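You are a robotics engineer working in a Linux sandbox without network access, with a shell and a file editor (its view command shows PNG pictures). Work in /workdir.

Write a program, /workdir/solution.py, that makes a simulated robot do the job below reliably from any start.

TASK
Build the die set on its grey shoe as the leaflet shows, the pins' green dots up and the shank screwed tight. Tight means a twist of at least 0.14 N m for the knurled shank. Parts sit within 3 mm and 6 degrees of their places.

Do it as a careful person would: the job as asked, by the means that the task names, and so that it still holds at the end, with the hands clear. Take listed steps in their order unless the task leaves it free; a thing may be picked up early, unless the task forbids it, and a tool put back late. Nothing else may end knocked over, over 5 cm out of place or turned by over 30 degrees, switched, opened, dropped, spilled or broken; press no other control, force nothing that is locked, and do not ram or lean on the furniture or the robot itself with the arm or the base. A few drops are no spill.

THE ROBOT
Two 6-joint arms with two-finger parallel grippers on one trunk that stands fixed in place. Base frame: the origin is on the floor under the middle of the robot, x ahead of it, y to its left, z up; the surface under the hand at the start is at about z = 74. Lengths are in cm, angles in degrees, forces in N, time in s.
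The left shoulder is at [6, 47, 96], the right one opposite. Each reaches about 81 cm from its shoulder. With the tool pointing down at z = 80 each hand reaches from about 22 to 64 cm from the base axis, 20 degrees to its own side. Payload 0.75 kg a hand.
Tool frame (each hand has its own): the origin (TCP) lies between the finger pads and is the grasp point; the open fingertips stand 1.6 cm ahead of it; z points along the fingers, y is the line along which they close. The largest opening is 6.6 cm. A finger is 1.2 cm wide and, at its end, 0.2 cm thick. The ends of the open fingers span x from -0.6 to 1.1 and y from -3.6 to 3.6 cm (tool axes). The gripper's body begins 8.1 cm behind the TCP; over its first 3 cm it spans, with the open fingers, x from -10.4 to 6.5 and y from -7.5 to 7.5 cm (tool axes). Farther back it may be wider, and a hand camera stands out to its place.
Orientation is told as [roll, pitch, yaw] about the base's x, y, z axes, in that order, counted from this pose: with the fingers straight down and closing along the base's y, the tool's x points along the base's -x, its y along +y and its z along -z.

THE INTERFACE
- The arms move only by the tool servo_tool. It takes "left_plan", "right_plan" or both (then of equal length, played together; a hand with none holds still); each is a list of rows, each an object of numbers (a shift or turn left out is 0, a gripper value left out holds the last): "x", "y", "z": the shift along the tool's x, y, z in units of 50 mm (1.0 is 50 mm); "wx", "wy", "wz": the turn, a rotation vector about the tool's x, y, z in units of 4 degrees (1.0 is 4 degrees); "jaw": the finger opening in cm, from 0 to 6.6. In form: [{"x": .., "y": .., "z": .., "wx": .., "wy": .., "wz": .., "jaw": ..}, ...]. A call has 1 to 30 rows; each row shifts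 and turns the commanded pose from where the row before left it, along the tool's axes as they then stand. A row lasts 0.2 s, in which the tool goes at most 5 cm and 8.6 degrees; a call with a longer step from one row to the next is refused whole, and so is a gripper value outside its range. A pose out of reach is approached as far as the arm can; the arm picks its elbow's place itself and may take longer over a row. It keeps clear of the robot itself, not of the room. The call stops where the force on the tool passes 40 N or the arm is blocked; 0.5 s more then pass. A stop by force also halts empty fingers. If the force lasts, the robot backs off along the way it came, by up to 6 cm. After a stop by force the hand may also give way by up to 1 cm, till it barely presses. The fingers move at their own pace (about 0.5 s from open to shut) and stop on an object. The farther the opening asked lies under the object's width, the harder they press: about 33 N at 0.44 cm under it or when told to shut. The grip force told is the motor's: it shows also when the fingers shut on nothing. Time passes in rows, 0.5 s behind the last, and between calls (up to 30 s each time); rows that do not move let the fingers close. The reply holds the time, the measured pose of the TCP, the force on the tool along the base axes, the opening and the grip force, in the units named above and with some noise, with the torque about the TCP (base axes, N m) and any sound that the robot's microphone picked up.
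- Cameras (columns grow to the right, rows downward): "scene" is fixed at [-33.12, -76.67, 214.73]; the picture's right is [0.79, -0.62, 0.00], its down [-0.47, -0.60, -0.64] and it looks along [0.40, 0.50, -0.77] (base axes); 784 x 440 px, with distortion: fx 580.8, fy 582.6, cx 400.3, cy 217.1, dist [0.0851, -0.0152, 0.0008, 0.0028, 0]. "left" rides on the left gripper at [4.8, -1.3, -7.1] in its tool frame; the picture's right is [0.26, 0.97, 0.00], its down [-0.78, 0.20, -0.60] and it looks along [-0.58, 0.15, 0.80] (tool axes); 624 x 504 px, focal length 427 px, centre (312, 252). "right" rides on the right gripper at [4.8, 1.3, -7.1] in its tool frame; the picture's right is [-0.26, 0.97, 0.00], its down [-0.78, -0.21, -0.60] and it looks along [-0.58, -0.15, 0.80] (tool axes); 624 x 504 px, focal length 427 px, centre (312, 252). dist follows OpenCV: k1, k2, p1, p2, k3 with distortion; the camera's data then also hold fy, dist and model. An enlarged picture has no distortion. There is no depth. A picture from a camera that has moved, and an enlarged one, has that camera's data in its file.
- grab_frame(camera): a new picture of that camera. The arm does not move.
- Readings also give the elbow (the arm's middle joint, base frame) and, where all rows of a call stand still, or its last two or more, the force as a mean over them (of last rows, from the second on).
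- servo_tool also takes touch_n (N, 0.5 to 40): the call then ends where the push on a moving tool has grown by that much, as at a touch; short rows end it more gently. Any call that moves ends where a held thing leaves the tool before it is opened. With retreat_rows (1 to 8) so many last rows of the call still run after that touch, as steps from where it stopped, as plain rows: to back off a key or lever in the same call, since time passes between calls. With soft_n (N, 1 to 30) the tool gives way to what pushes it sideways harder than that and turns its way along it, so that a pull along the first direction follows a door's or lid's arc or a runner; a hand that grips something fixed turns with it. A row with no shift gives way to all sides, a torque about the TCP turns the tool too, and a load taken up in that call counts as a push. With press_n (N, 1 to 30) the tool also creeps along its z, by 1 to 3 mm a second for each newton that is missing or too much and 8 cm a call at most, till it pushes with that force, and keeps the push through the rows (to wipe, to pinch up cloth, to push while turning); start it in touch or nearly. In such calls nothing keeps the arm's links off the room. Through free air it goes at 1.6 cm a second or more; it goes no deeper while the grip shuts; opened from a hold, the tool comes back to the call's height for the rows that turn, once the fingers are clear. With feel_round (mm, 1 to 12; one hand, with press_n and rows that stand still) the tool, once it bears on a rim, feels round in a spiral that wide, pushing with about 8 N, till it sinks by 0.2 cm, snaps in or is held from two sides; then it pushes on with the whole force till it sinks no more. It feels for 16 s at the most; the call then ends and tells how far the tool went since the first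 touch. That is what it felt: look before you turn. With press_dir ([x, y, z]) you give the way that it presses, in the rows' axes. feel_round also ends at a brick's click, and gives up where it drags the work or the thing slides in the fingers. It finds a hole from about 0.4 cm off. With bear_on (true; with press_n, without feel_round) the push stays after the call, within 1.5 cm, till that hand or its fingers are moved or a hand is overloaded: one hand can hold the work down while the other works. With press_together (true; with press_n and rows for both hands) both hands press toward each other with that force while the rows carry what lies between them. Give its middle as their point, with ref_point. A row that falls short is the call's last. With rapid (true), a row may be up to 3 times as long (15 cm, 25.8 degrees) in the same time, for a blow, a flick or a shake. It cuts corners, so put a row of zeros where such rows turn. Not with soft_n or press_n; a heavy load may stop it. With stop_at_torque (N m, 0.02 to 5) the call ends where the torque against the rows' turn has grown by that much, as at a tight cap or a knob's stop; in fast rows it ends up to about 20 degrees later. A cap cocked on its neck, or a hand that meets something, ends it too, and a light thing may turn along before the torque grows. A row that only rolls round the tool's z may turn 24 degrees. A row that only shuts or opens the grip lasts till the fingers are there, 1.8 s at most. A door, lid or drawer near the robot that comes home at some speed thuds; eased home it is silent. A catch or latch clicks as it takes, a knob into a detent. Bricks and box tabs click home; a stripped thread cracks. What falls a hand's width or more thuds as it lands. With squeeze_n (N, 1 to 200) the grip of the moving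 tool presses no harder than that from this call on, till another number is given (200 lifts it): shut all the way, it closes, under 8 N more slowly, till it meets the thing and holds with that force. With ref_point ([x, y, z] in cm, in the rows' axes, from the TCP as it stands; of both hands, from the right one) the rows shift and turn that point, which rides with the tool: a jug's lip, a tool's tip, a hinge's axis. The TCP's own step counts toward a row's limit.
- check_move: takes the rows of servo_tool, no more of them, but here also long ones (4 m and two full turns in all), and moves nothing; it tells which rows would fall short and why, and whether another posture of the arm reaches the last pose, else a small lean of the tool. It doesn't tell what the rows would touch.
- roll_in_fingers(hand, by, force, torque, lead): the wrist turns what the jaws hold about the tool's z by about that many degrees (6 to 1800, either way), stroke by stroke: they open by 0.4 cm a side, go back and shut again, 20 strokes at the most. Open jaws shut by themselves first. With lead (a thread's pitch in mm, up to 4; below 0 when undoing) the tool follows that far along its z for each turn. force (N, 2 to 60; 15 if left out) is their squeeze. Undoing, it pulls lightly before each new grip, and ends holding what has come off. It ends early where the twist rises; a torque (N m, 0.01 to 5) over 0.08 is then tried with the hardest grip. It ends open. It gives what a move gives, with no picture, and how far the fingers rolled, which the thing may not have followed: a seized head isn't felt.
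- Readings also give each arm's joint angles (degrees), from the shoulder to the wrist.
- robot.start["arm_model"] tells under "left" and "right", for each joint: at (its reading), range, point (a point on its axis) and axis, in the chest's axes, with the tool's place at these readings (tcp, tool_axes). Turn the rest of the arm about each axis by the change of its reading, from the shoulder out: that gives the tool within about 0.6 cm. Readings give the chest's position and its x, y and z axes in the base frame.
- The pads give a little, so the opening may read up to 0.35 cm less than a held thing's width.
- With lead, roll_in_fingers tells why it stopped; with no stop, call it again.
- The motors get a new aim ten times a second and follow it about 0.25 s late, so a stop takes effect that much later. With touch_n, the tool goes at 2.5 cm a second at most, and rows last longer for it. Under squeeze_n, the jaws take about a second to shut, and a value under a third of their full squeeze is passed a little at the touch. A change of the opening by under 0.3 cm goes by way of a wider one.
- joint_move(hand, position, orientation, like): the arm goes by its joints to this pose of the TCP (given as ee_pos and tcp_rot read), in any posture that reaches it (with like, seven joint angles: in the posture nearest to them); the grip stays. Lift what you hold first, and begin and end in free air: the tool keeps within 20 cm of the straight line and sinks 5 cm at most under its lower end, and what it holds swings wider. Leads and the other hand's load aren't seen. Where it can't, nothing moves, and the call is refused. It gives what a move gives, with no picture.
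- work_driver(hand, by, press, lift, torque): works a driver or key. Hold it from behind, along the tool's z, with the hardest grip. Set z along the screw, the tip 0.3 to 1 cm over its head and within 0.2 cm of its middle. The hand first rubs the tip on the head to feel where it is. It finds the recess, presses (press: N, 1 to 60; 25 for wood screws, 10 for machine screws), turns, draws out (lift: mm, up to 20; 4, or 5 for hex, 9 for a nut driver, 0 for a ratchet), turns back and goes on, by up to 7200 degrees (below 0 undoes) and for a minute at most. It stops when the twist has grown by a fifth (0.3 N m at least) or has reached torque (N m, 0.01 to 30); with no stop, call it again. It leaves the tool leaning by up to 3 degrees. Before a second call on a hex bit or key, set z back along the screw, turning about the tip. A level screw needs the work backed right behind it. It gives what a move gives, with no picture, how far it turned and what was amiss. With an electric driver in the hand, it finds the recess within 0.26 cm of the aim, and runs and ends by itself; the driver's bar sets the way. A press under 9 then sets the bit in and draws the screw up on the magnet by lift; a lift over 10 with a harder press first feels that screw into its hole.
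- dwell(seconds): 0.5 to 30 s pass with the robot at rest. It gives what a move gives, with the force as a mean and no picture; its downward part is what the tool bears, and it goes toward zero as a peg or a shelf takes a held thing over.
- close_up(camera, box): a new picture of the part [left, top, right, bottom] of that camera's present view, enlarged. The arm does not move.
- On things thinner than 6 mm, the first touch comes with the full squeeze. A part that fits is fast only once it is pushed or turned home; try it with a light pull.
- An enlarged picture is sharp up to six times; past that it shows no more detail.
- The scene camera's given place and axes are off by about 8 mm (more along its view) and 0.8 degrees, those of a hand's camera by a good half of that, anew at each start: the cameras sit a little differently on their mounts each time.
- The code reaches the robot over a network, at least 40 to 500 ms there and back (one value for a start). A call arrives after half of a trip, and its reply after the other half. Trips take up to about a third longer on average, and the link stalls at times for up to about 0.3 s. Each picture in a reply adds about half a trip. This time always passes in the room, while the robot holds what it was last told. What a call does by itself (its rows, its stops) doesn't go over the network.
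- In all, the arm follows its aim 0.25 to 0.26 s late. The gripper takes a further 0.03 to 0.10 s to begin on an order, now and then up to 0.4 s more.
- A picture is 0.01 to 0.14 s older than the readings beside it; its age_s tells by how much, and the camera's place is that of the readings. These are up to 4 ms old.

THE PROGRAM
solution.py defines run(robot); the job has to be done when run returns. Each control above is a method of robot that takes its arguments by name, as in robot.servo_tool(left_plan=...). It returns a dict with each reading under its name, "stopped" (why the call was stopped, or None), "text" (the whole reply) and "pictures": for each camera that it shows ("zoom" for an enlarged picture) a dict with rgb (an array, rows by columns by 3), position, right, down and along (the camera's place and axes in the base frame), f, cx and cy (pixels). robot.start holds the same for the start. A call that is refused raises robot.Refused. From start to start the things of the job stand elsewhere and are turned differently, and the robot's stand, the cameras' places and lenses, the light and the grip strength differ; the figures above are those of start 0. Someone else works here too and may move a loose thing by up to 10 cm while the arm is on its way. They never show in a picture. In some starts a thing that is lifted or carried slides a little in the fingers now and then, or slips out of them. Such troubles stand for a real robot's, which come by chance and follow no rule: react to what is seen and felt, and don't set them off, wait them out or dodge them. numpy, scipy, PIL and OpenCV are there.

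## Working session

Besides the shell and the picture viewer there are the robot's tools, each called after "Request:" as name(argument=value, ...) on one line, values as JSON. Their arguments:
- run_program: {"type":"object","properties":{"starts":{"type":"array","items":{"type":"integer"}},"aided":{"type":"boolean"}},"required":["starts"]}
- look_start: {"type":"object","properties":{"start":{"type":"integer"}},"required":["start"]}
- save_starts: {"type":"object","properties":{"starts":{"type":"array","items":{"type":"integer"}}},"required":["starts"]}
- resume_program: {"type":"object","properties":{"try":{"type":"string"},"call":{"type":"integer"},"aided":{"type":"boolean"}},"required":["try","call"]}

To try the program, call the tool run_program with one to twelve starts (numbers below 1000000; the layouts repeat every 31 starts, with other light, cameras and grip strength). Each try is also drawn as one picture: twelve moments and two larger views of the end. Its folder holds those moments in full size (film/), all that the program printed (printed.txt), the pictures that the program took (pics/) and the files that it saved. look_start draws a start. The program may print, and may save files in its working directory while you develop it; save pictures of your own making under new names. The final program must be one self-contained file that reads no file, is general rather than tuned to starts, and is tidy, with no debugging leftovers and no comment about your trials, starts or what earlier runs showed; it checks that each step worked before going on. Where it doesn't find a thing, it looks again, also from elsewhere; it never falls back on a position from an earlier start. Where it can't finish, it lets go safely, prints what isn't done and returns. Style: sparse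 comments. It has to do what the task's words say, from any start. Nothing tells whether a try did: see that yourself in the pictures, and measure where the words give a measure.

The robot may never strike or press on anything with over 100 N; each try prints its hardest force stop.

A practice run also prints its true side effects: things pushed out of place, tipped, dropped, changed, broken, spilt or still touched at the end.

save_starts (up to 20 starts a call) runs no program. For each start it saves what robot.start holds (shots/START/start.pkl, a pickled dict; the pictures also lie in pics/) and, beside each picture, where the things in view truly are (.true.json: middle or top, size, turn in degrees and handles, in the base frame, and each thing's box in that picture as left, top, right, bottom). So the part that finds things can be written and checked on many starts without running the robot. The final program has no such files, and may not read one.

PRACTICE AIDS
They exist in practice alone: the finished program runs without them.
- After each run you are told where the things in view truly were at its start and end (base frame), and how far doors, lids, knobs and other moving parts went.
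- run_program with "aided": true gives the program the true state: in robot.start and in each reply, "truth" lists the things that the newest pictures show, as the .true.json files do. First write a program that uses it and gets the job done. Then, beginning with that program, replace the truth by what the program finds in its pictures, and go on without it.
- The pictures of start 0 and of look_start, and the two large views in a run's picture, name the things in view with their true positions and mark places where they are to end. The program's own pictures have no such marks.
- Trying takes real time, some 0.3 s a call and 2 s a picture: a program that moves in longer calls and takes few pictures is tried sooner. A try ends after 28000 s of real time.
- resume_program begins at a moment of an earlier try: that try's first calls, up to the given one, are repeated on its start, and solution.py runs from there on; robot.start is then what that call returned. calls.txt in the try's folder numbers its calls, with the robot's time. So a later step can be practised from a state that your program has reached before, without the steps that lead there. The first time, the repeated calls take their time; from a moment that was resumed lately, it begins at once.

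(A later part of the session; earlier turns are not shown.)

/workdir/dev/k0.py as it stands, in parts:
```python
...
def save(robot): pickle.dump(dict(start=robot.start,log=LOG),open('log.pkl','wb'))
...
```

Request:
run_program(starts=[420,421,422,423,424,425,426,427,428,429])

```text
start 420: the program ran to its end; ended at 795 s after 536 calls; force stops 0; side effects: none; picture: runs/040_start420/film.png
truly, at the start (base frame, cm): passed pin middle [36.6, 23.5, 77.6], turned -106.0 degrees; die spring middle [26.0, 23.9, 75.1], turned -114.0 degrees; guide bush middle [22.2, 2.2, 75.0], turned 48.0 degrees; passed pin middle [43.3, 31.9, 77.6], turned -45.0 degrees; die spring middle [46.4, 9.3, 75.1], turned 141.0 degrees; guide bush middle [29.8, 40.9, 75.0], turned -38.0 degrees; die button middle [23.5, -10.9, 78.1], turned -77.0 degrees; stop post middle [26.1, -22.6, 78.6], turned -77.0 degrees; top plate middle [45.6, -7.9, 75.1], turned 82.0 degrees; round punch middle [36.1, -14.2, 76.4], turned -84.0 degrees; knurled shank middle [36.6, -23.0, 76.4], turned -47.0 degrees; punch holder middle [24.8, -16.8, 76.0], turned -77.0 degrees; die shoe middle [35.1, 10.5, 75.2], turned -90.0 degrees
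truly, at the end (base frame, cm): passed pin middle [36.9, 16.1, 78.1], turned -106.0 degrees; guide bush middle [36.7, 5.0, 79.7], turned -69.0 degrees; passed pin middle [36.7, 4.9, 78.1], turned -75.0 degrees; guide bush middle [36.9, 16.2, 79.7], turned -68.0 degrees; stop post middle [32.0, 10.5, 77.1], turned -57.0 degrees; top plate middle [36.8, 10.6, 80.4], turned -91.0 degrees; knurled shank middle [36.8, 10.6, 83.2], turned 5.0 degrees; spool carton middle [25.6, -50.5, 75.6], turned -87.0 degrees; card box left inner wall middle [31.6, -62.6, 74.1], turned to 0.0 degrees (shut 90.0, open 0.0); card box left wall top middle [31.6, -66.0, 74.1], turned to 0.0 degrees (shut 90.0, open 0.0); card box left outer wall middle [31.6, -69.5, 74.1], turned to 0.0 degrees (shut 90.0, open 0.0); card box left front ear middle [21.9, -70.0, 74.1], turned to 0.0 degrees (shut 90.0, open 0.0); punch holder middle [24.8, -16.7, 76.0], turned -77.0 degrees; card box left back ear middle [41.3, -70.0, 74.1], turned to 0.0 degrees (shut 90.0, open 0.0)
truly, parts that move: card box left inner wall turns from 90 (shut) to 0 (open) degrees: 0 at the start, 0 to 0 on the way, 0 at the end; card box left wall top turns from 90 (shut) to 0 (open) degrees: 0 at the start, 0 to 0 on the way, 0 at the end; card box left outer wall turns from 90 (shut) to 0 (open) degrees: 0 at the start, 0 to 0 on the way, 0 at the end; card box left back ear turns from 90 (shut) to 0 (open) degrees: 0 at the start, 0 to 0 on the way, 0 at the end; card box left front ear turns from 90 (shut) to 0 (open) degrees: 0 at the start, 0 to 0 on the way, 0 at the end
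The die set is built, and its shank is tightened with 0.25 N m.

start 421: the program ran to its end; ended at 1075 s after 691 calls; force stops 0; side effects: none; picture: runs/040_start421/film.png
truly, at the start (base frame, cm): passed pin middle [31.1, 42.3, 77.6], turned -25.0 degrees; die spring middle [54.6, 26.2, 75.1], turned 77.0 degrees; guide bush middle [30.3, 19.8, 75.0], turned 121.0 degrees; passed pin middle [53.2, 18.6, 77.6], turned 128.0 degrees; die spring middle [25.2, 33.3, 75.1], turned 89.0 degrees; guide bush middle [24.3, 6.4, 75.0], turned 9.0 degrees; die button middle [27.4, -7.0, 78.1], turned -73.0 degrees; stop post middle [30.8, -18.5, 78.6], turned -73.0 degrees; top plate middle [57.4, -16.4, 75.1], turned -120.0 degrees; round punch middle [37.5, -1.0, 76.4], turned 121.0 degrees; knurled shank middle [38.8, -13.4, 76.4], turned -91.0 degrees; punch holder middle [29.1, -12.7, 76.0], turned -73.0 degrees; die shoe middle [40.1, 15.5, 75.2], turned -90.0 degrees; leaflet middle [70.0, 15.2, 87.3], turned -87.0 degrees
truly, at the end (base frame, cm): passed pin middle [41.9, 21.1, 78.1], turned -54.0 degrees; guide bush middle [41.9, 21.1, 79.7], turned 128.0 degrees; passed pin middle [41.8, 9.9, 78.1], turned 108.0 degrees; guide bush middle [41.7, 9.9, 79.7], turned 8.0 degrees; stop post middle [37.0, 15.5, 77.1], turned -126.0 degrees; top plate middle [41.8, 15.5, 80.4], turned -91.0 degrees; knurled shank middle [41.8, 15.5, 83.2], turned -62.0 degrees; spool carton middle [30.6, -45.5, 75.6], turned -87.0 degrees; card box left inner wall middle [36.6, -57.6, 74.1], turned to 0.0 degrees (shut 90.0, open 0.0); card box left wall top middle [36.6, -61.0, 74.1], turned to 0.0 degrees (shut 90.0, open 0.0); card box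 left front ear middle [26.9, -65.0, 74.1], turned to 0.0 degrees (shut 90.0, open 0.0); card box left outer wall middle [36.6, -64.5, 74.1], turned to 0.0 degrees (shut 90.0, open 0.0); card box left back ear middle [46.3, -65.0, 74.1], turned to 0.0 degrees (shut 90.0, open 0.0)
truly, parts that move: card box left inner wall turns from 90 (shut) to 0 (open) degrees: 0 at the start, 0 to 0 on the way, 0 at the end; card box left wall top turns from 90 (shut) to 0 (open) degrees: 0 at the start, 0 to 0 on the way, 0 at the end; card box left front ear turns from 90 (shut) to 0 (open) degrees: 0 at the start, 0 to 0 on the way, 0 at the end; card box left outer wall turns from 90 (shut) to 0 (open) degrees: 0 at the start, 0 to 0 on the way, 0 at the end; card box left back ear turns from 90 (shut) to 0 (open) degrees: 0 at the start, 0 to 0 on the way, 0 at the end
Setback: the post is not where it was.
The die set is built, and its shank is tightened with 0.22 N m.

start 422: the program ran to its end; ended at 1262 s after 695 calls; force stops 0; side effects: none; picture: runs/040_start422/film.png
truly, at the start (base frame, cm): passed pin middle [45.4, 40.6, 77.6], turned 119.0 degrees; die spring middle [58.4, 10.1, 75.1], turned 57.0 degrees; guide bush middle [30.4, 4.3, 75.0], turned -82.0 degrees; passed pin middle [35.1, 39.3, 77.6], turned 112.0 degrees; die spring middle [36.3, 2.8, 75.1], turned -50.0 degrees; guide bush middle [49.1, 25.2, 75.0], turned -83.0 degrees; die button middle [34.9, -9.5, 78.1], turned -99.0 degrees; stop post middle [33.0, -21.4, 78.6], turned -99.0 degrees; top plate middle [51.3, -10.5, 75.1], turned -149.0 degrees; round punch middle [45.6, -28.4, 76.4], turned 10.0 degrees; knurled shank middle [32.3, 15.8, 76.4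], turned 30.0 degrees; punch holder middle [33.9, -15.5, 76.0], turned -99.0 degrees; die shoe middle [45.1, 10.5, 75.2], turned -90.0 degrees; leaflet middle [73.3, 10.7, 87.3], turned -86.0 degrees
truly, at the end (base frame, cm): passed pin middle [46.7, 4.9, 78.1], turned 90.0 degrees; die spring middle [46.8, 4.9, 77.6], turned 127.0 degrees; guide bush middle [46.7, 4.9, 79.7], turned -69.0 degrees; passed pin middle [46.9, 16.1, 78.1], turned 85.0 degrees; guide bush middle [46.9, 16.1, 79.7], turned -91.0 degrees; stop post middle [42.0, 10.5, 77.1], turned -128.0 degrees; top plate middle [46.8, 10.5, 80.4], turned -92.0 degrees; knurled shank middle [46.8, 10.5, 83.2], turned 40.0 degrees; spool carton middle [35.6, -50.5, 75.6], turned -87.0 degrees; card box left inner wall middle [41.6, -62.6, 74.1], turned to 0.0 degrees (shut 90.0, open 0.0); card box left front ear middle [31.9, -70.0, 74.1], turned to 0.0 degrees (shut 90.0, open 0.0); card box left wall top middle [41.6, -66.0, 74.1], turned to 0.0 degrees (shut 90.0, open 0.0); card box left outer wall middle [41.6, -69.5, 74.1], turned to 0.0 degrees (shut 90.0, open 0.0)
truly, parts that move: card box left inner wall turns from 90 (shut) to 0 (open) degrees: 0 at the start, 0 to 0 on the way, 0 at the end; card box left front ear turns from 90 (shut) to 0 (open) degrees: 0 at the start, 0 to 0 on the way, 0 at the end; card box left wall top turns from 90 (shut) to 0 (open) degrees: 0 at the start, 0 to 0 on the way, 0 at the end; card box left outer wall turns from 90 (shut) to 0 (open) degrees: 0 at the start, 0 to 0 on the way, 0 at the end
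Setback: the post has slipped out of the hand.
Setback: the hand does not get to the post.
Setback: the spring has slipped out of the hand.
Setback: the spring has slid in the fingers.
The die set is built, and its shank is tightened with 0.25 N m.

start 423: the program ran to its end; ended at 643 s after 492 calls; force stops 0; side effects: none; picture: runs/040_start423/film.png
truly, at the start (base frame, cm): passed pin middle [50.9, 35.0, 77.6], turned 127.0 degrees; die spring middle [57.5, 22.2, 75.1], turned 111.0 degrees; guide bush middle [49.7, 17.6, 75.0], turned -11.0 degrees; passed pin middle [55.8, 16.3, 77.6], turned 111.0 degrees; die spring middle [35.6, 31.8, 75.1], turned -136.0 degrees; guide bush middle [40.9, 44.8, 75.0], turned -115.0 degrees; die button middle [31.4, -6.0, 78.1], turned -118.0 degrees; stop post middle [25.7, -16.5, 78.6], turned -118.0 degrees; top plate middle [45.5, -18.0, 75.1], turned 13.0 degrees; round punch middle [35.8, 1.0, 76.4], turned -62.0 degrees; knurled shank middle [53.2, 7.4, 76.4], turned -165.0 degrees; die shoe middle [40.1, 15.5, 75.2], turned -90.0 degrees; punch holder middle [28.5, -11.2, 76.0], turned -118.0 degrees
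truly, at the end (base frame, cm): passed pin middle [41.9, 21.1, 78.1], turned 106.0 degrees; guide bush middle [41.7, 9.9, 79.7], turned -43.0 degrees; passed pin middle [41.7, 9.9, 78.1], turned 92.0 degrees; guide bush middle [41.9, 21.1, 79.7], turned -159.0 degrees; stop post middle [37.0, 15.5, 77.1], turned -89.0 degrees; top plate middle [41.8, 15.5, 80.4], turned 88.0 degrees; knurled shank middle [41.8, 15.5, 83.2], turned -169.0 degrees; spool carton middle [30.6, -45.5, 75.6], turned -87.0 degrees; card box left inner wall middle [36.6, -57.6, 74.1], turned to 0.0 degrees (shut 90.0, open 0.0); card box left wall top middle [36.6, -61.0, 74.1], turned to 0.0 degrees (shut 90.0, open 0.0); card box left front ear middle [26.9, -65.0, 74.1], turned to 0.0 degrees (shut 90.0, open 0.0); card box left outer wall middle [36.6, -64.5, 74.1], turned to 0.0 degrees (shut 90.0, open 0.0); card box left back ear middle [46.3, -65.0, 74.1], turned to 0.0 degrees (shut 90.0, open 0.0)
truly, parts that move: card box left inner wall turns from 90 (shut) to 0 (open) degrees: 0 at the start, 0 to 0 on the way, 0 at the end; card box left wall top turns from 90 (shut) to 0 (open) degrees: 0 at the start, 0 to 0 on the way, 0 at the end; card box left front ear turns from 90 (shut) to 0 (open) degrees: 0 at the start, 0 to 0 on the way, 0 at the end; card box left outer wall turns from 90 (shut) to 0 (open) degrees: 0 at the start, 0 to 0 on the way, 0 at the end; card box left back ear turns from 90 (shut) to 0 (open) degrees: 0 at the start, 0 to 0 on the way, 0 at the end
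The die set is built, and its shank is tightened with 0.28 N m.

start 424: the program ran to its end; ended at 1075 s after 687 calls; force stops 0; side effects: none; picture: runs/040_start424/film.png
truly, at the start (base frame, cm): passed pin middle [47.1, 34.6, 77.6], turned -79.0 degrees; die spring middle [33.3, 23.4, 75.1], turned -68.0 degrees; guide bush middle [36.2, -2.1, 75.0], turned -32.0 degrees; passed pin middle [39.5, 44.2, 77.6], turned -61.0 degrees; die spring middle [55.8, 15.4, 75.1], turned -47.0 degrees; guide bush middle [40.5, 35.3, 75.0], turned 14.0 degrees; die button middle [28.3, 3.6, 78.1], turned -112.0 degrees; stop post middle [23.9, -7.6, 78.6], turned -112.0 degrees; top plate middle [45.1, -16.0, 75.1], turned 8.0 degrees; round punch middle [30.0, -26.4, 76.4], turned -124.0 degrees; knurled shank middle [26.9, -17.4, 76.4], turned 42.0 degrees; punch holder middle [26.1, -2.0, 76.0], turned -112.0 degrees; die shoe middle [40.1, 10.5, 75.2], turned -90.0 degrees; leaflet middle [70.5, 7.1, 87.3], turned -91.0 degrees
truly, at the end (base frame, cm): passed pin middle [41.7, 4.9, 78.1], turned -105.0 degrees; die spring middle [41.8, 16.0, 77.6], turned -68.0 degrees; guide bush middle [41.7, 4.9, 79.7], turned -24.0 degrees; passed pin middle [41.9, 16.1, 78.1], turned 127.0 degrees; die spring middle [41.8, 4.8, 77.6], turned -58.0 degrees; guide bush middle [41.9, 16.1, 79.7], turned -1.0 degrees; die button middle [41.8, 10.5, 76.6], turned -87.0 degrees; stop post middle [37.0, 10.5, 77.1], turned -43.0 degrees; top plate middle [41.8, 10.6, 80.4], turned 88.0 degrees; knurled shank middle [41.8, 10.6, 83.2], turned 63.0 degrees; spool carton middle [30.6, -50.5, 75.6], turned -87.0 degrees; card box left inner wall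 middle [36.6, -62.6, 74.1], turned to 0.0 degrees (shut 90.0, open 0.0); card box left wall top middle [36.6, -66.0, 74.1], turned to 0.0 degrees (shut 90.0, open 0.0); card box left front ear middle [26.9, -70.0, 74.1], turned to 0.0 degrees (shut 90.0, open 0.0); card box left outer wall middle [36.6, -69.5, 74.1], turned to 0.0 degrees (shut 90.0, open 0.0)
truly, parts that move: card box left inner wall turns from 90 (shut) to 0 (open) degrees: 0 at the start, 0 to 0 on the way, 0 at the end; card box left wall top turns from 90 (shut) to 0 (open) degrees: 0 at the start, 0 to 0 on the way, 0 at the end; card box left front ear turns from 90 (shut) to 0 (open) degrees: 0 at the start, 0 to 0 on the way, 0 at the end; card box left outer wall turns from 90 (shut) to 0 (open) degrees: 0 at the start, 0 to 0 on the way, 0 at the end
Setback: the post has slid in the fingers.
Setback: the pin has slipped out of the hand.
Setback: the fingers did not close on the pin.
Setback: the fingers did not close on the pin.
Setback: the fingers did not close on the pin.
The die set is built, and its shank is tightened with 0.25 N m.

start 425: the program ran to its end; ended at 807 s after 614 calls; force stops 0; side effects: none; picture: runs/040_start425/film.png
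truly, at the start (base frame, cm): passed pin middle [50.2, -1.0, 77.6], turned -123.0 degrees; die spring middle [39.2, 41.9, 75.1], turned 92.0 degrees; guide bush middle [31.5, 42.8, 75.0], turned -40.0 degrees; passed pin middle [61.4, 20.2, 77.6], turned 60.0 degrees; die spring middle [39.2, 33.3, 75.1], turned 96.0 degrees; guide bush middle [34.4, 25.0, 75.0], turned -47.0 degrees; die button middle [40.9, -5.2, 78.1], turned -101.0 degrees; stop post middle [38.6, -16.9, 78.6], turned -101.0 degrees; top plate middle [50.5, -15.5, 75.1], turned 77.0 degrees; knurled shank middle [33.0, 14.3, 76.4], turned -142.0 degrees; punch holder middle [39.7, -11.1, 76.0], turned -101.0 degrees; die shoe middle [45.1, 10.5, 75.2], turned -90.0 degrees; leaflet middle [79.2, 8.8, 87.3], turned -94.0 degrees
truly, at the end (base frame, cm): passed pin middle [46.8, 4.9, 78.1], turned -120.0 degrees; die spring middle [46.8, 4.9, 77.6], turned 56.0 degrees; guide bush middle [46.8, 16.1, 79.7], turned -69.0 degrees; passed pin middle [46.8, 16.1, 78.1], turned 51.0 degrees; guide bush middle [46.7, 5.0, 79.7], turned -50.0 degrees; die button middle [46.8, 10.5, 76.6], turned -87.0 degrees; stop post middle [42.0, 10.5, 77.1], turned -70.0 degrees; top plate middle [46.8, 10.6, 80.4], turned 89.0 degrees; knurled shank middle [46.8, 10.6, 83.2], turned -126.0 degrees; spool carton middle [35.6, -50.5, 75.6], turned -87.0 degrees; card box left inner wall middle [41.6, -62.6, 74.1], turned to 0.0 degrees (shut 90.0, open 0.0); card box left front ear middle [31.9, -70.0, 74.1], turned to 0.0 degrees (shut 90.0, open 0.0); card box left wall top middle [41.6, -66.0, 74.1], turned to 0.0 degrees (shut 90.0, open 0.0); card box left outer wall middle [41.6, -69.5, 74.1], turned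 to 0.0 degrees (shut 90.0, open 0.0)
truly, parts that move: card box left inner wall turns from 90 (shut) to 0 (open) degrees: 0 at the start, 0 to 0 on the way, 0 at the end; card box left wall top turns from 90 (shut) to 0 (open) degrees: 0 at the start, 0 to 0 on the way, 0 at the end; card box left outer wall turns from 90 (shut) to 0 (open) degrees: 0 at the start, 0 to 0 on the way, 0 at the end; card box left front ear turns from 90 (shut) to 0 (open) degrees: 0 at the start, 0 to 0 on the way, 0 at the end
Setback: the spring is not where it was.
Setback: the spring has slipped out of the hand.
The die set is built, and its shank is tightened with 0.23 N m.

start 426: the program ran to its end; ended at 836 s after 624 calls; force stops 0; side effects: none; picture: runs/040_start426/film.png
truly, at the start (base frame, cm): passed pin middle [37.4, -5.4, 77.6], turned -117.0 degrees; die spring middle [55.2, 42.9, 75.1], turned -14.0 degrees; guide bush middle [33.6, 4.0, 75.0], turned 100.0 degrees; passed pin middle [59.0, 2.4, 77.6], turned 134.0 degrees; die spring middle [55.7, 31.3, 75.1], turned 127.0 degrees; guide bush middle [44.1, 37.4, 75.0], turned 113.0 degrees; die button middle [28.0, -8.1, 78.1], turned -83.0 degrees; stop post middle [29.4, -20.0, 78.6], turned -83.0 degrees; top plate middle [49.9, -25.6, 75.1], turned 7.0 degrees; round punch middle [32.2, 15.9, 76.4], turned 96.0 degrees; knurled shank middle [45.0, -4.5, 76.4], turned 140.0 degrees; punch holder middle [28.7, -14.1, 76.0], turned -83.0 degrees; die shoe middle [45.1, 10.5, 75.2], turned -90.0 degrees
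truly, at the end (base frame, cm): passed pin middle [46.7, 4.9, 78.1], turned -105.0 degrees; guide bush middle [46.7, 4.9, 79.7], turned 111.0 degrees; passed pin middle [46.9, 16.1, 78.1], turned 133.0 degrees; die spring middle [46.8, 4.9, 77.6], turned 96.0 degrees; guide bush middle [46.9, 16.1, 79.7], turned 88.0 degrees; stop post middle [42.0, 10.5, 77.1], turned -60.0 degrees; top plate middle [46.8, 10.5, 80.4], turned 88.0 degrees; knurled shank middle [46.8, 10.5, 83.2], turned 172.0 degrees; spool carton middle [35.6, -50.5, 75.6], turned -87.0 degrees; card box left inner wall middle [41.6, -62.6, 74.1], turned to 0.0 degrees (shut 90.0, open 0.0); card box left front ear middle [31.9, -70.0, 74.1], turned to 0.0 degrees (shut 90.0, open 0.0); card box left wall top middle [41.6, -66.0, 74.1], turned to 0.0 degrees (shut 90.0, open 0.0); punch holder middle [28.8, -14.1, 76.0], turned -83.0 degrees; card box left outer wall middle [41.6, -69.5, 74.1], turned to 0.0 degrees (shut 90.0, open 0.0)
truly, parts that move: card box left inner wall turns from 90 (shut) to 0 (open) degrees: 0 at the start, 0 to 0 on the way, 0 at the end; card box left front ear turns from 90 (shut) to 0 (open) degrees: 0 at the start, 0 to 0 on the way, 0 at the end; card box left wall top turns from 90 (shut) to 0 (open) degrees: 0 at the start, 0 to 0 on the way, 0 at the end; card box left outer wall turns from 90 (shut) to 0 (open) degrees: 0 at the start, 0 to 0 on the way, 0 at the end
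Setback: the spring has slipped out of the hand.
The die set is built, and its shank is tightened with 0.23 N m.

start 427: the program ran to its end; ended at 839 s after 616 calls; force stops 0; side effects: none; picture: runs/040_start427/film.png
truly, at the start (base frame, cm): passed pin middle [52.8, 19.7, 77.6], turned 154.0 degrees; die spring middle [48.0, -7.0, 75.1], turned 10.0 degrees; guide bush middle [47.8, 39.6, 75.0], turned 16.0 degrees; passed pin middle [36.7, 41.9, 77.6], turned -157.0 degrees; die spring middle [57.5, 27.5, 75.1], turned -158.0 degrees; guide bush middle [38.9, 33.0, 75.0], turned -116.0 degrees; die button middle [39.1, -4.2, 78.1], turned -98.0 degrees; stop post middle [37.3, -16.1, 78.6], turned -98.0 degrees; top plate middle [24.3, 20.2, 75.1], turned -103.0 degrees; round punch middle [46.0, 2.1, 76.4], turned -123.0 degrees; knurled shank middle [60.6, -12.6, 76.4], turned 87.0 degrees; punch holder middle [38.2, -10.2, 76.0], turned -98.0 degrees; die shoe middle [40.1, 15.5, 75.2], turned -90.0 degrees
truly, at the end (base frame, cm): passed pin middle [41.8, 9.9, 78.1], turned 135.0 degrees; die spring middle [41.8, 21.1, 77.6], turned 50.0 degrees; guide bush middle [41.7, 9.9, 79.7], turned -24.0 degrees; passed pin middle [41.8, 21.1, 78.1], turned 173.0 degrees; die spring middle [41.8, 9.9, 77.6], turned -165.0 degrees; guide bush middle [41.9, 21.1, 79.7], turned -135.0 degrees; die button middle [41.8, 15.5, 76.6], turned -81.0 degrees; stop post middle [37.0, 15.5, 77.1], turned -73.0 degrees; top plate middle [41.8, 15.5, 80.4], turned -91.0 degrees; knurled shank middle [41.8, 15.5, 83.2], turned 90.0 degrees; spool carton middle [30.6, -45.5, 75.6], turned -87.0 degrees; card box left inner wall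 middle [36.6, -57.6, 74.1], turned to 0.0 degrees (shut 90.0, open 0.0); card box left wall top middle [36.6, -61.0, 74.1], turned to 0.0 degrees (shut 90.0, open 0.0); card box left front ear middle [26.9, -65.0, 74.1], turned to 0.0 degrees (shut 90.0, open 0.0); card box left outer wall middle [36.6, -64.5, 74.1], turned to 0.0 degrees (shut 90.0, open 0.0); card box left back ear middle [46.3, -65.0, 74.1], turned to 0.0 degrees (shut 90.0, open 0.0)
truly, parts that move: card box left inner wall turns from 90 (shut) to 0 (open) degrees: 0 at the start, 0 to 0 on the way, 0 at the end; card box left front ear turns from 90 (shut) to 0 (open) degrees: 0 at the start, 0 to 0 on the way, 0 at the end; card box left outer wall turns from 90 (shut) to 0 (open) degrees: 0 at the start, 0 to 0 on the way, 0 at the end; card box left wall top turns from 90 (shut) to 0 (open) degrees: 0 at the start, 0 to 0 on the way, 0 at the end; card box left back ear turns from 90 (shut) to 0 (open) degrees: 0 at the start, 0 to 0 on the way, 0 at the end
Setback: the post is not where it was.
The die set is built, and its shank is tightened with 0.21 N m.

start 428: the program ran to its end; ended at 880 s after 587 calls; force stops 0; side effects: none; picture: runs/040_start428/film.png
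truly, at the start (base frame, cm): passed pin middle [53.9, 7.0, 77.6], turned 100.0 degrees; die spring middle [27.0, 19.9, 75.1], turned -141.0 degrees; guide bush middle [57.4, 35.1, 75.0], turned 6.0 degrees; passed pin middle [28.8, 48.9, 77.6], turned 89.0 degrees; die spring middle [30.3, 37.5, 75.1], turned -42.0 degrees; guide bush middle [48.2, 43.7, 75.0], turned -141.0 degrees; die button middle [31.5, -0.2, 78.1], turned -93.0 degrees; stop post middle [30.9, -12.2, 78.6], turned -93.0 degrees; top plate middle [50.2, -9.6, 75.1], turned -72.0 degrees; round punch middle [58.8, -2.5, 76.4], turned 98.0 degrees; knurled shank middle [24.4, 11.9, 76.4], turned -128.0 degrees; punch holder middle [31.2, -6.2, 76.0], turned -93.0 degrees; die shoe middle [40.1, 15.5, 75.2], turned -90.0 degrees; leaflet middle [72.3, 15.3, 87.3], turned -90.0 degrees
truly, at the end (base frame, cm): passed pin middle [41.7, 9.9, 78.1], turned 90.0 degrees; guide bush middle [41.7, 9.9, 79.7], turned 4.0 degrees; passed pin middle [41.9, 21.1, 78.1], turned 49.0 degrees; guide bush middle [41.9, 21.1, 79.7], turned 179.0 degrees; stop post middle [37.0, 15.5, 77.1], turned -80.0 degrees; top plate middle [41.8, 15.4, 80.4], turned -91.0 degrees; knurled shank middle [41.8, 15.4, 83.2], turned 175.0 degrees; spool carton middle [30.6, -45.5, 75.6], turned -87.0 degrees; card box left inner wall middle [36.6, -57.6, 74.1], turned to 0.0 degrees (shut 90.0, open 0.0); card box left wall top middle [36.6, -61.0, 74.1], turned to 0.0 degrees (shut 90.0, open 0.0); card box left front ear middle [26.9, -65.0, 74.1], turned to 0.0 degrees (shut 90.0, open 0.0); card box left outer wall middle [36.6, -64.5, 74.1], turned to 0.0 degrees (shut 90.0, open 0.0)
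truly, parts that move: card box left inner wall turns from 90 (shut) to 0 (open) degrees: 0 at the start, 0 to 0 on the way, 0 at the end; card box left wall top turns from 90 (shut) to 0 (open) degrees: 0 at the start, 0 to 0 on the way, 0 at the end; card box left front ear turns from 90 (shut) to 0 (open) degrees: 0 at the start, 0 to 0 on the way, 0 at the end; card box left outer wall turns from 90 (shut) to 0 (open) degrees: 0 at the start, 0 to 0 on the way, 0 at the end
The die set is built, and its shank is tightened with 0.23 N m.

start 429: the program ran to its end; ended at 1040 s after 671 calls; force stops 0; side effects: none; picture: runs/040_start429/film.png
truly, at the start (base frame, cm): passed pin middle [49.3, 33.4, 77.6], turned -165.0 degrees; die spring middle [54.1, -3.0, 75.1], turned 63.0 degrees; guide bush middle [33.2, 28.3, 75.0], turned -103.0 degrees; passed pin middle [63.9, 36.5, 77.6], turned -126.0 degrees; die spring middle [46.5, 39.9, 75.1], turned -69.0 degrees; guide bush middle [55.1, 17.1, 75.0], turned -77.0 degrees; die button middle [34.7, -11.7, 78.1], turned -105.0 degrees; stop post middle [31.6, -23.2, 78.6], turned -105.0 degrees; top plate middle [48.4, -28.8, 75.1], turned -135.0 degrees; round punch middle [44.0, -9.5, 76.4], turned -7.0 degrees; knurled shank middle [53.9, 7.1, 76.4], turned -11.0 degrees; punch holder middle [33.2, -17.5, 76.0], turned -105.0 degrees; die shoe middle [45.1, 10.5, 75.2], turned -90.0 degrees
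truly, at the end (base frame, cm): passed pin middle [46.9, 16.1, 78.1], turned 175.0 degrees; die spring middle [46.8, 4.9, 77.6], turned 92.0 degrees; guide bush middle [46.9, 16.1, 79.7], turned -113.0 degrees; passed pin middle [46.7, 4.9, 78.1], turned -105.0 degrees; guide bush middle [46.7, 4.9, 79.7], turned -92.0 degrees; stop post middle [42.0, 10.5, 77.1], turned -79.0 degrees; top plate middle [46.8, 10.6, 80.4], turned -91.0 degrees; knurled shank middle [46.8, 10.6, 83.2], turned -55.0 degrees; spool carton middle [35.6, -50.5, 75.6], turned -87.0 degrees; card box left inner wall middle [41.6, -62.6, 74.1], turned to 0.0 degrees (shut 90.0, open 0.0); card box left wall top middle [41.6, -66.0, 74.1], turned to 0.0 degrees (shut 90.0, open 0.0); card box left front ear middle [31.9, -70.0, 74.1], turned to 0.0 degrees (shut 90.0, open 0.0); punch holder middle [33.1, -17.5, 76.0], turned -105.0 degrees; card box left outer wall middle [41.6, -69.5, 74.1], turned to 0.0 degrees (shut 90.0, open 0.0)
truly, parts that move: card box left inner wall turns from 90 (shut) to 0 (open) degrees: 0 at the start, 0 to 0 on the way, 0 at the end; card box left wall top turns from 90 (shut) to 0 (open) degrees: 0 at the start, 0 to 0 on the way, 0 at the end; card box left front ear turns from 90 (shut) to 0 (open) degrees: 0 at the start, 0 to 0 on the way, 0 at the end; card box left outer wall turns from 90 (shut) to 0 (open) degrees: 0 at the start, 0 to 0 on the way, 0 at the end
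Setback: the bush has slipped out of the hand.
The die set is built, and its shank is tightened with 0.22 N m.
```

```bash
cd /workdir; ls runs/040_start420 runs/040_start420/film; python3 -c "
from PIL import Image
print(Image.open('runs/040_start420/film.png').size)
import glob
for f in sorted(glob.glob('runs/040_start420/film/*')): 
    if f.endswith('png') or f.endswith('jpg'): print(f, Image.open(f).size)
"; ls runs/040_start420/pics | tail -8
```

```text
runs/040_start420:
calls.txt
film
film.png
pics
printed.txt
solution.py

runs/040_start420/film:
00_0s.png
01_50s.png
02_72s.png
03_111s.png
04_155s.png
05_193s.png
06_266s.png
07_331s.png
08_456s.png
09_634s.png
10_705s.png
11_795s.png
(1280, 1000)
runs/040_start420/film/00_0s.png (640, 400)
runs/040_start420/film/01_50s.png (640, 400)
runs/040_start420/film/02_72s.png (640, 400)
runs/040_start420/film/03_111s.png (640, 400)
runs/040_start420/film/04_155s.png (640, 400)
runs/040_start420/film/05_193s.png (640, 400)
runs/040_start420/film/06_266s.png (640, 400)
runs/040_start420/film/07_331s.png (640, 400)
runs/040_start420/film/08_456s.png (640, 400)
runs/040_start420/film/09_634s.png (640, 400)
runs/040_start420/film/10_705s.png (640, 400)
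runs/040_start420/film/11_795s.png (640, 400)
545_left.json
545_left.png
553_left.json
553_left.png
560_left.json
560_left.png
587_left.json
587_left.png
```

View /workdir/runs/040_start422/film.png

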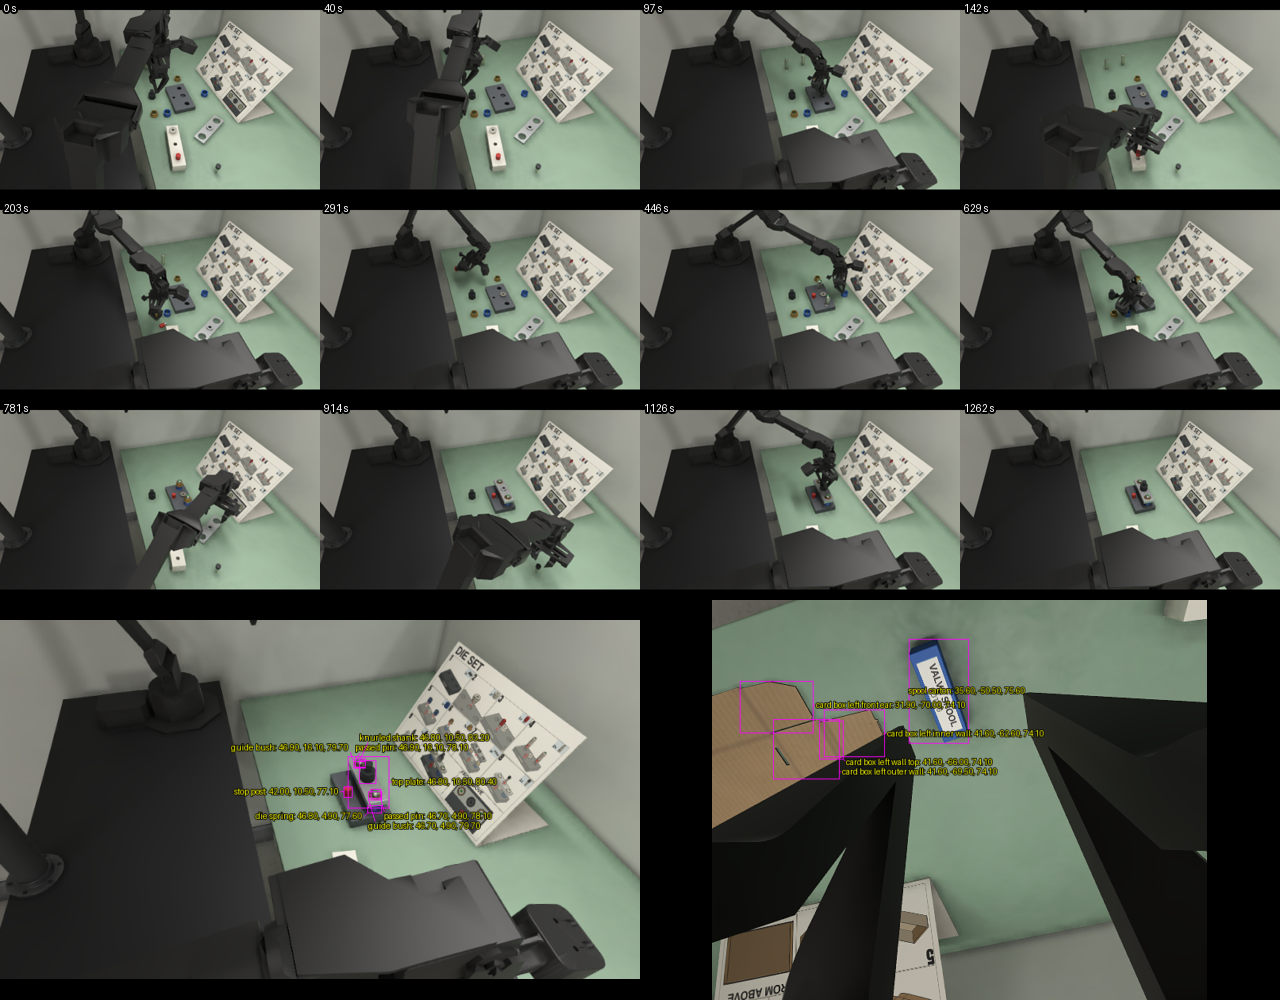

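```bash
cd /workdir; python3 - <<'E'
from PIL import Image, ImageDraw
import glob
ims=[]
for s in range(420,430):
    fs=sorted(glob.glob(f'runs/040_start{s}/pics/*_left.png'),key=lambda f:int(f.split('/')[-1].split('_')[0]))
    im=Image.open(fs[-1]).convert('RGB').crop((112,20,512,340))
    ImageDraw.Draw(im).text((4,4),str(s),fill='red')
    ims.append(im)
W,H=400,320
M=Image.new('RGB',(W*4,H*3))
for i,im in enumerate(ims): M.paste(im,(i%4*W,i//4*H))
M.save('v/a.png')
E
```

```text
(no output)
```

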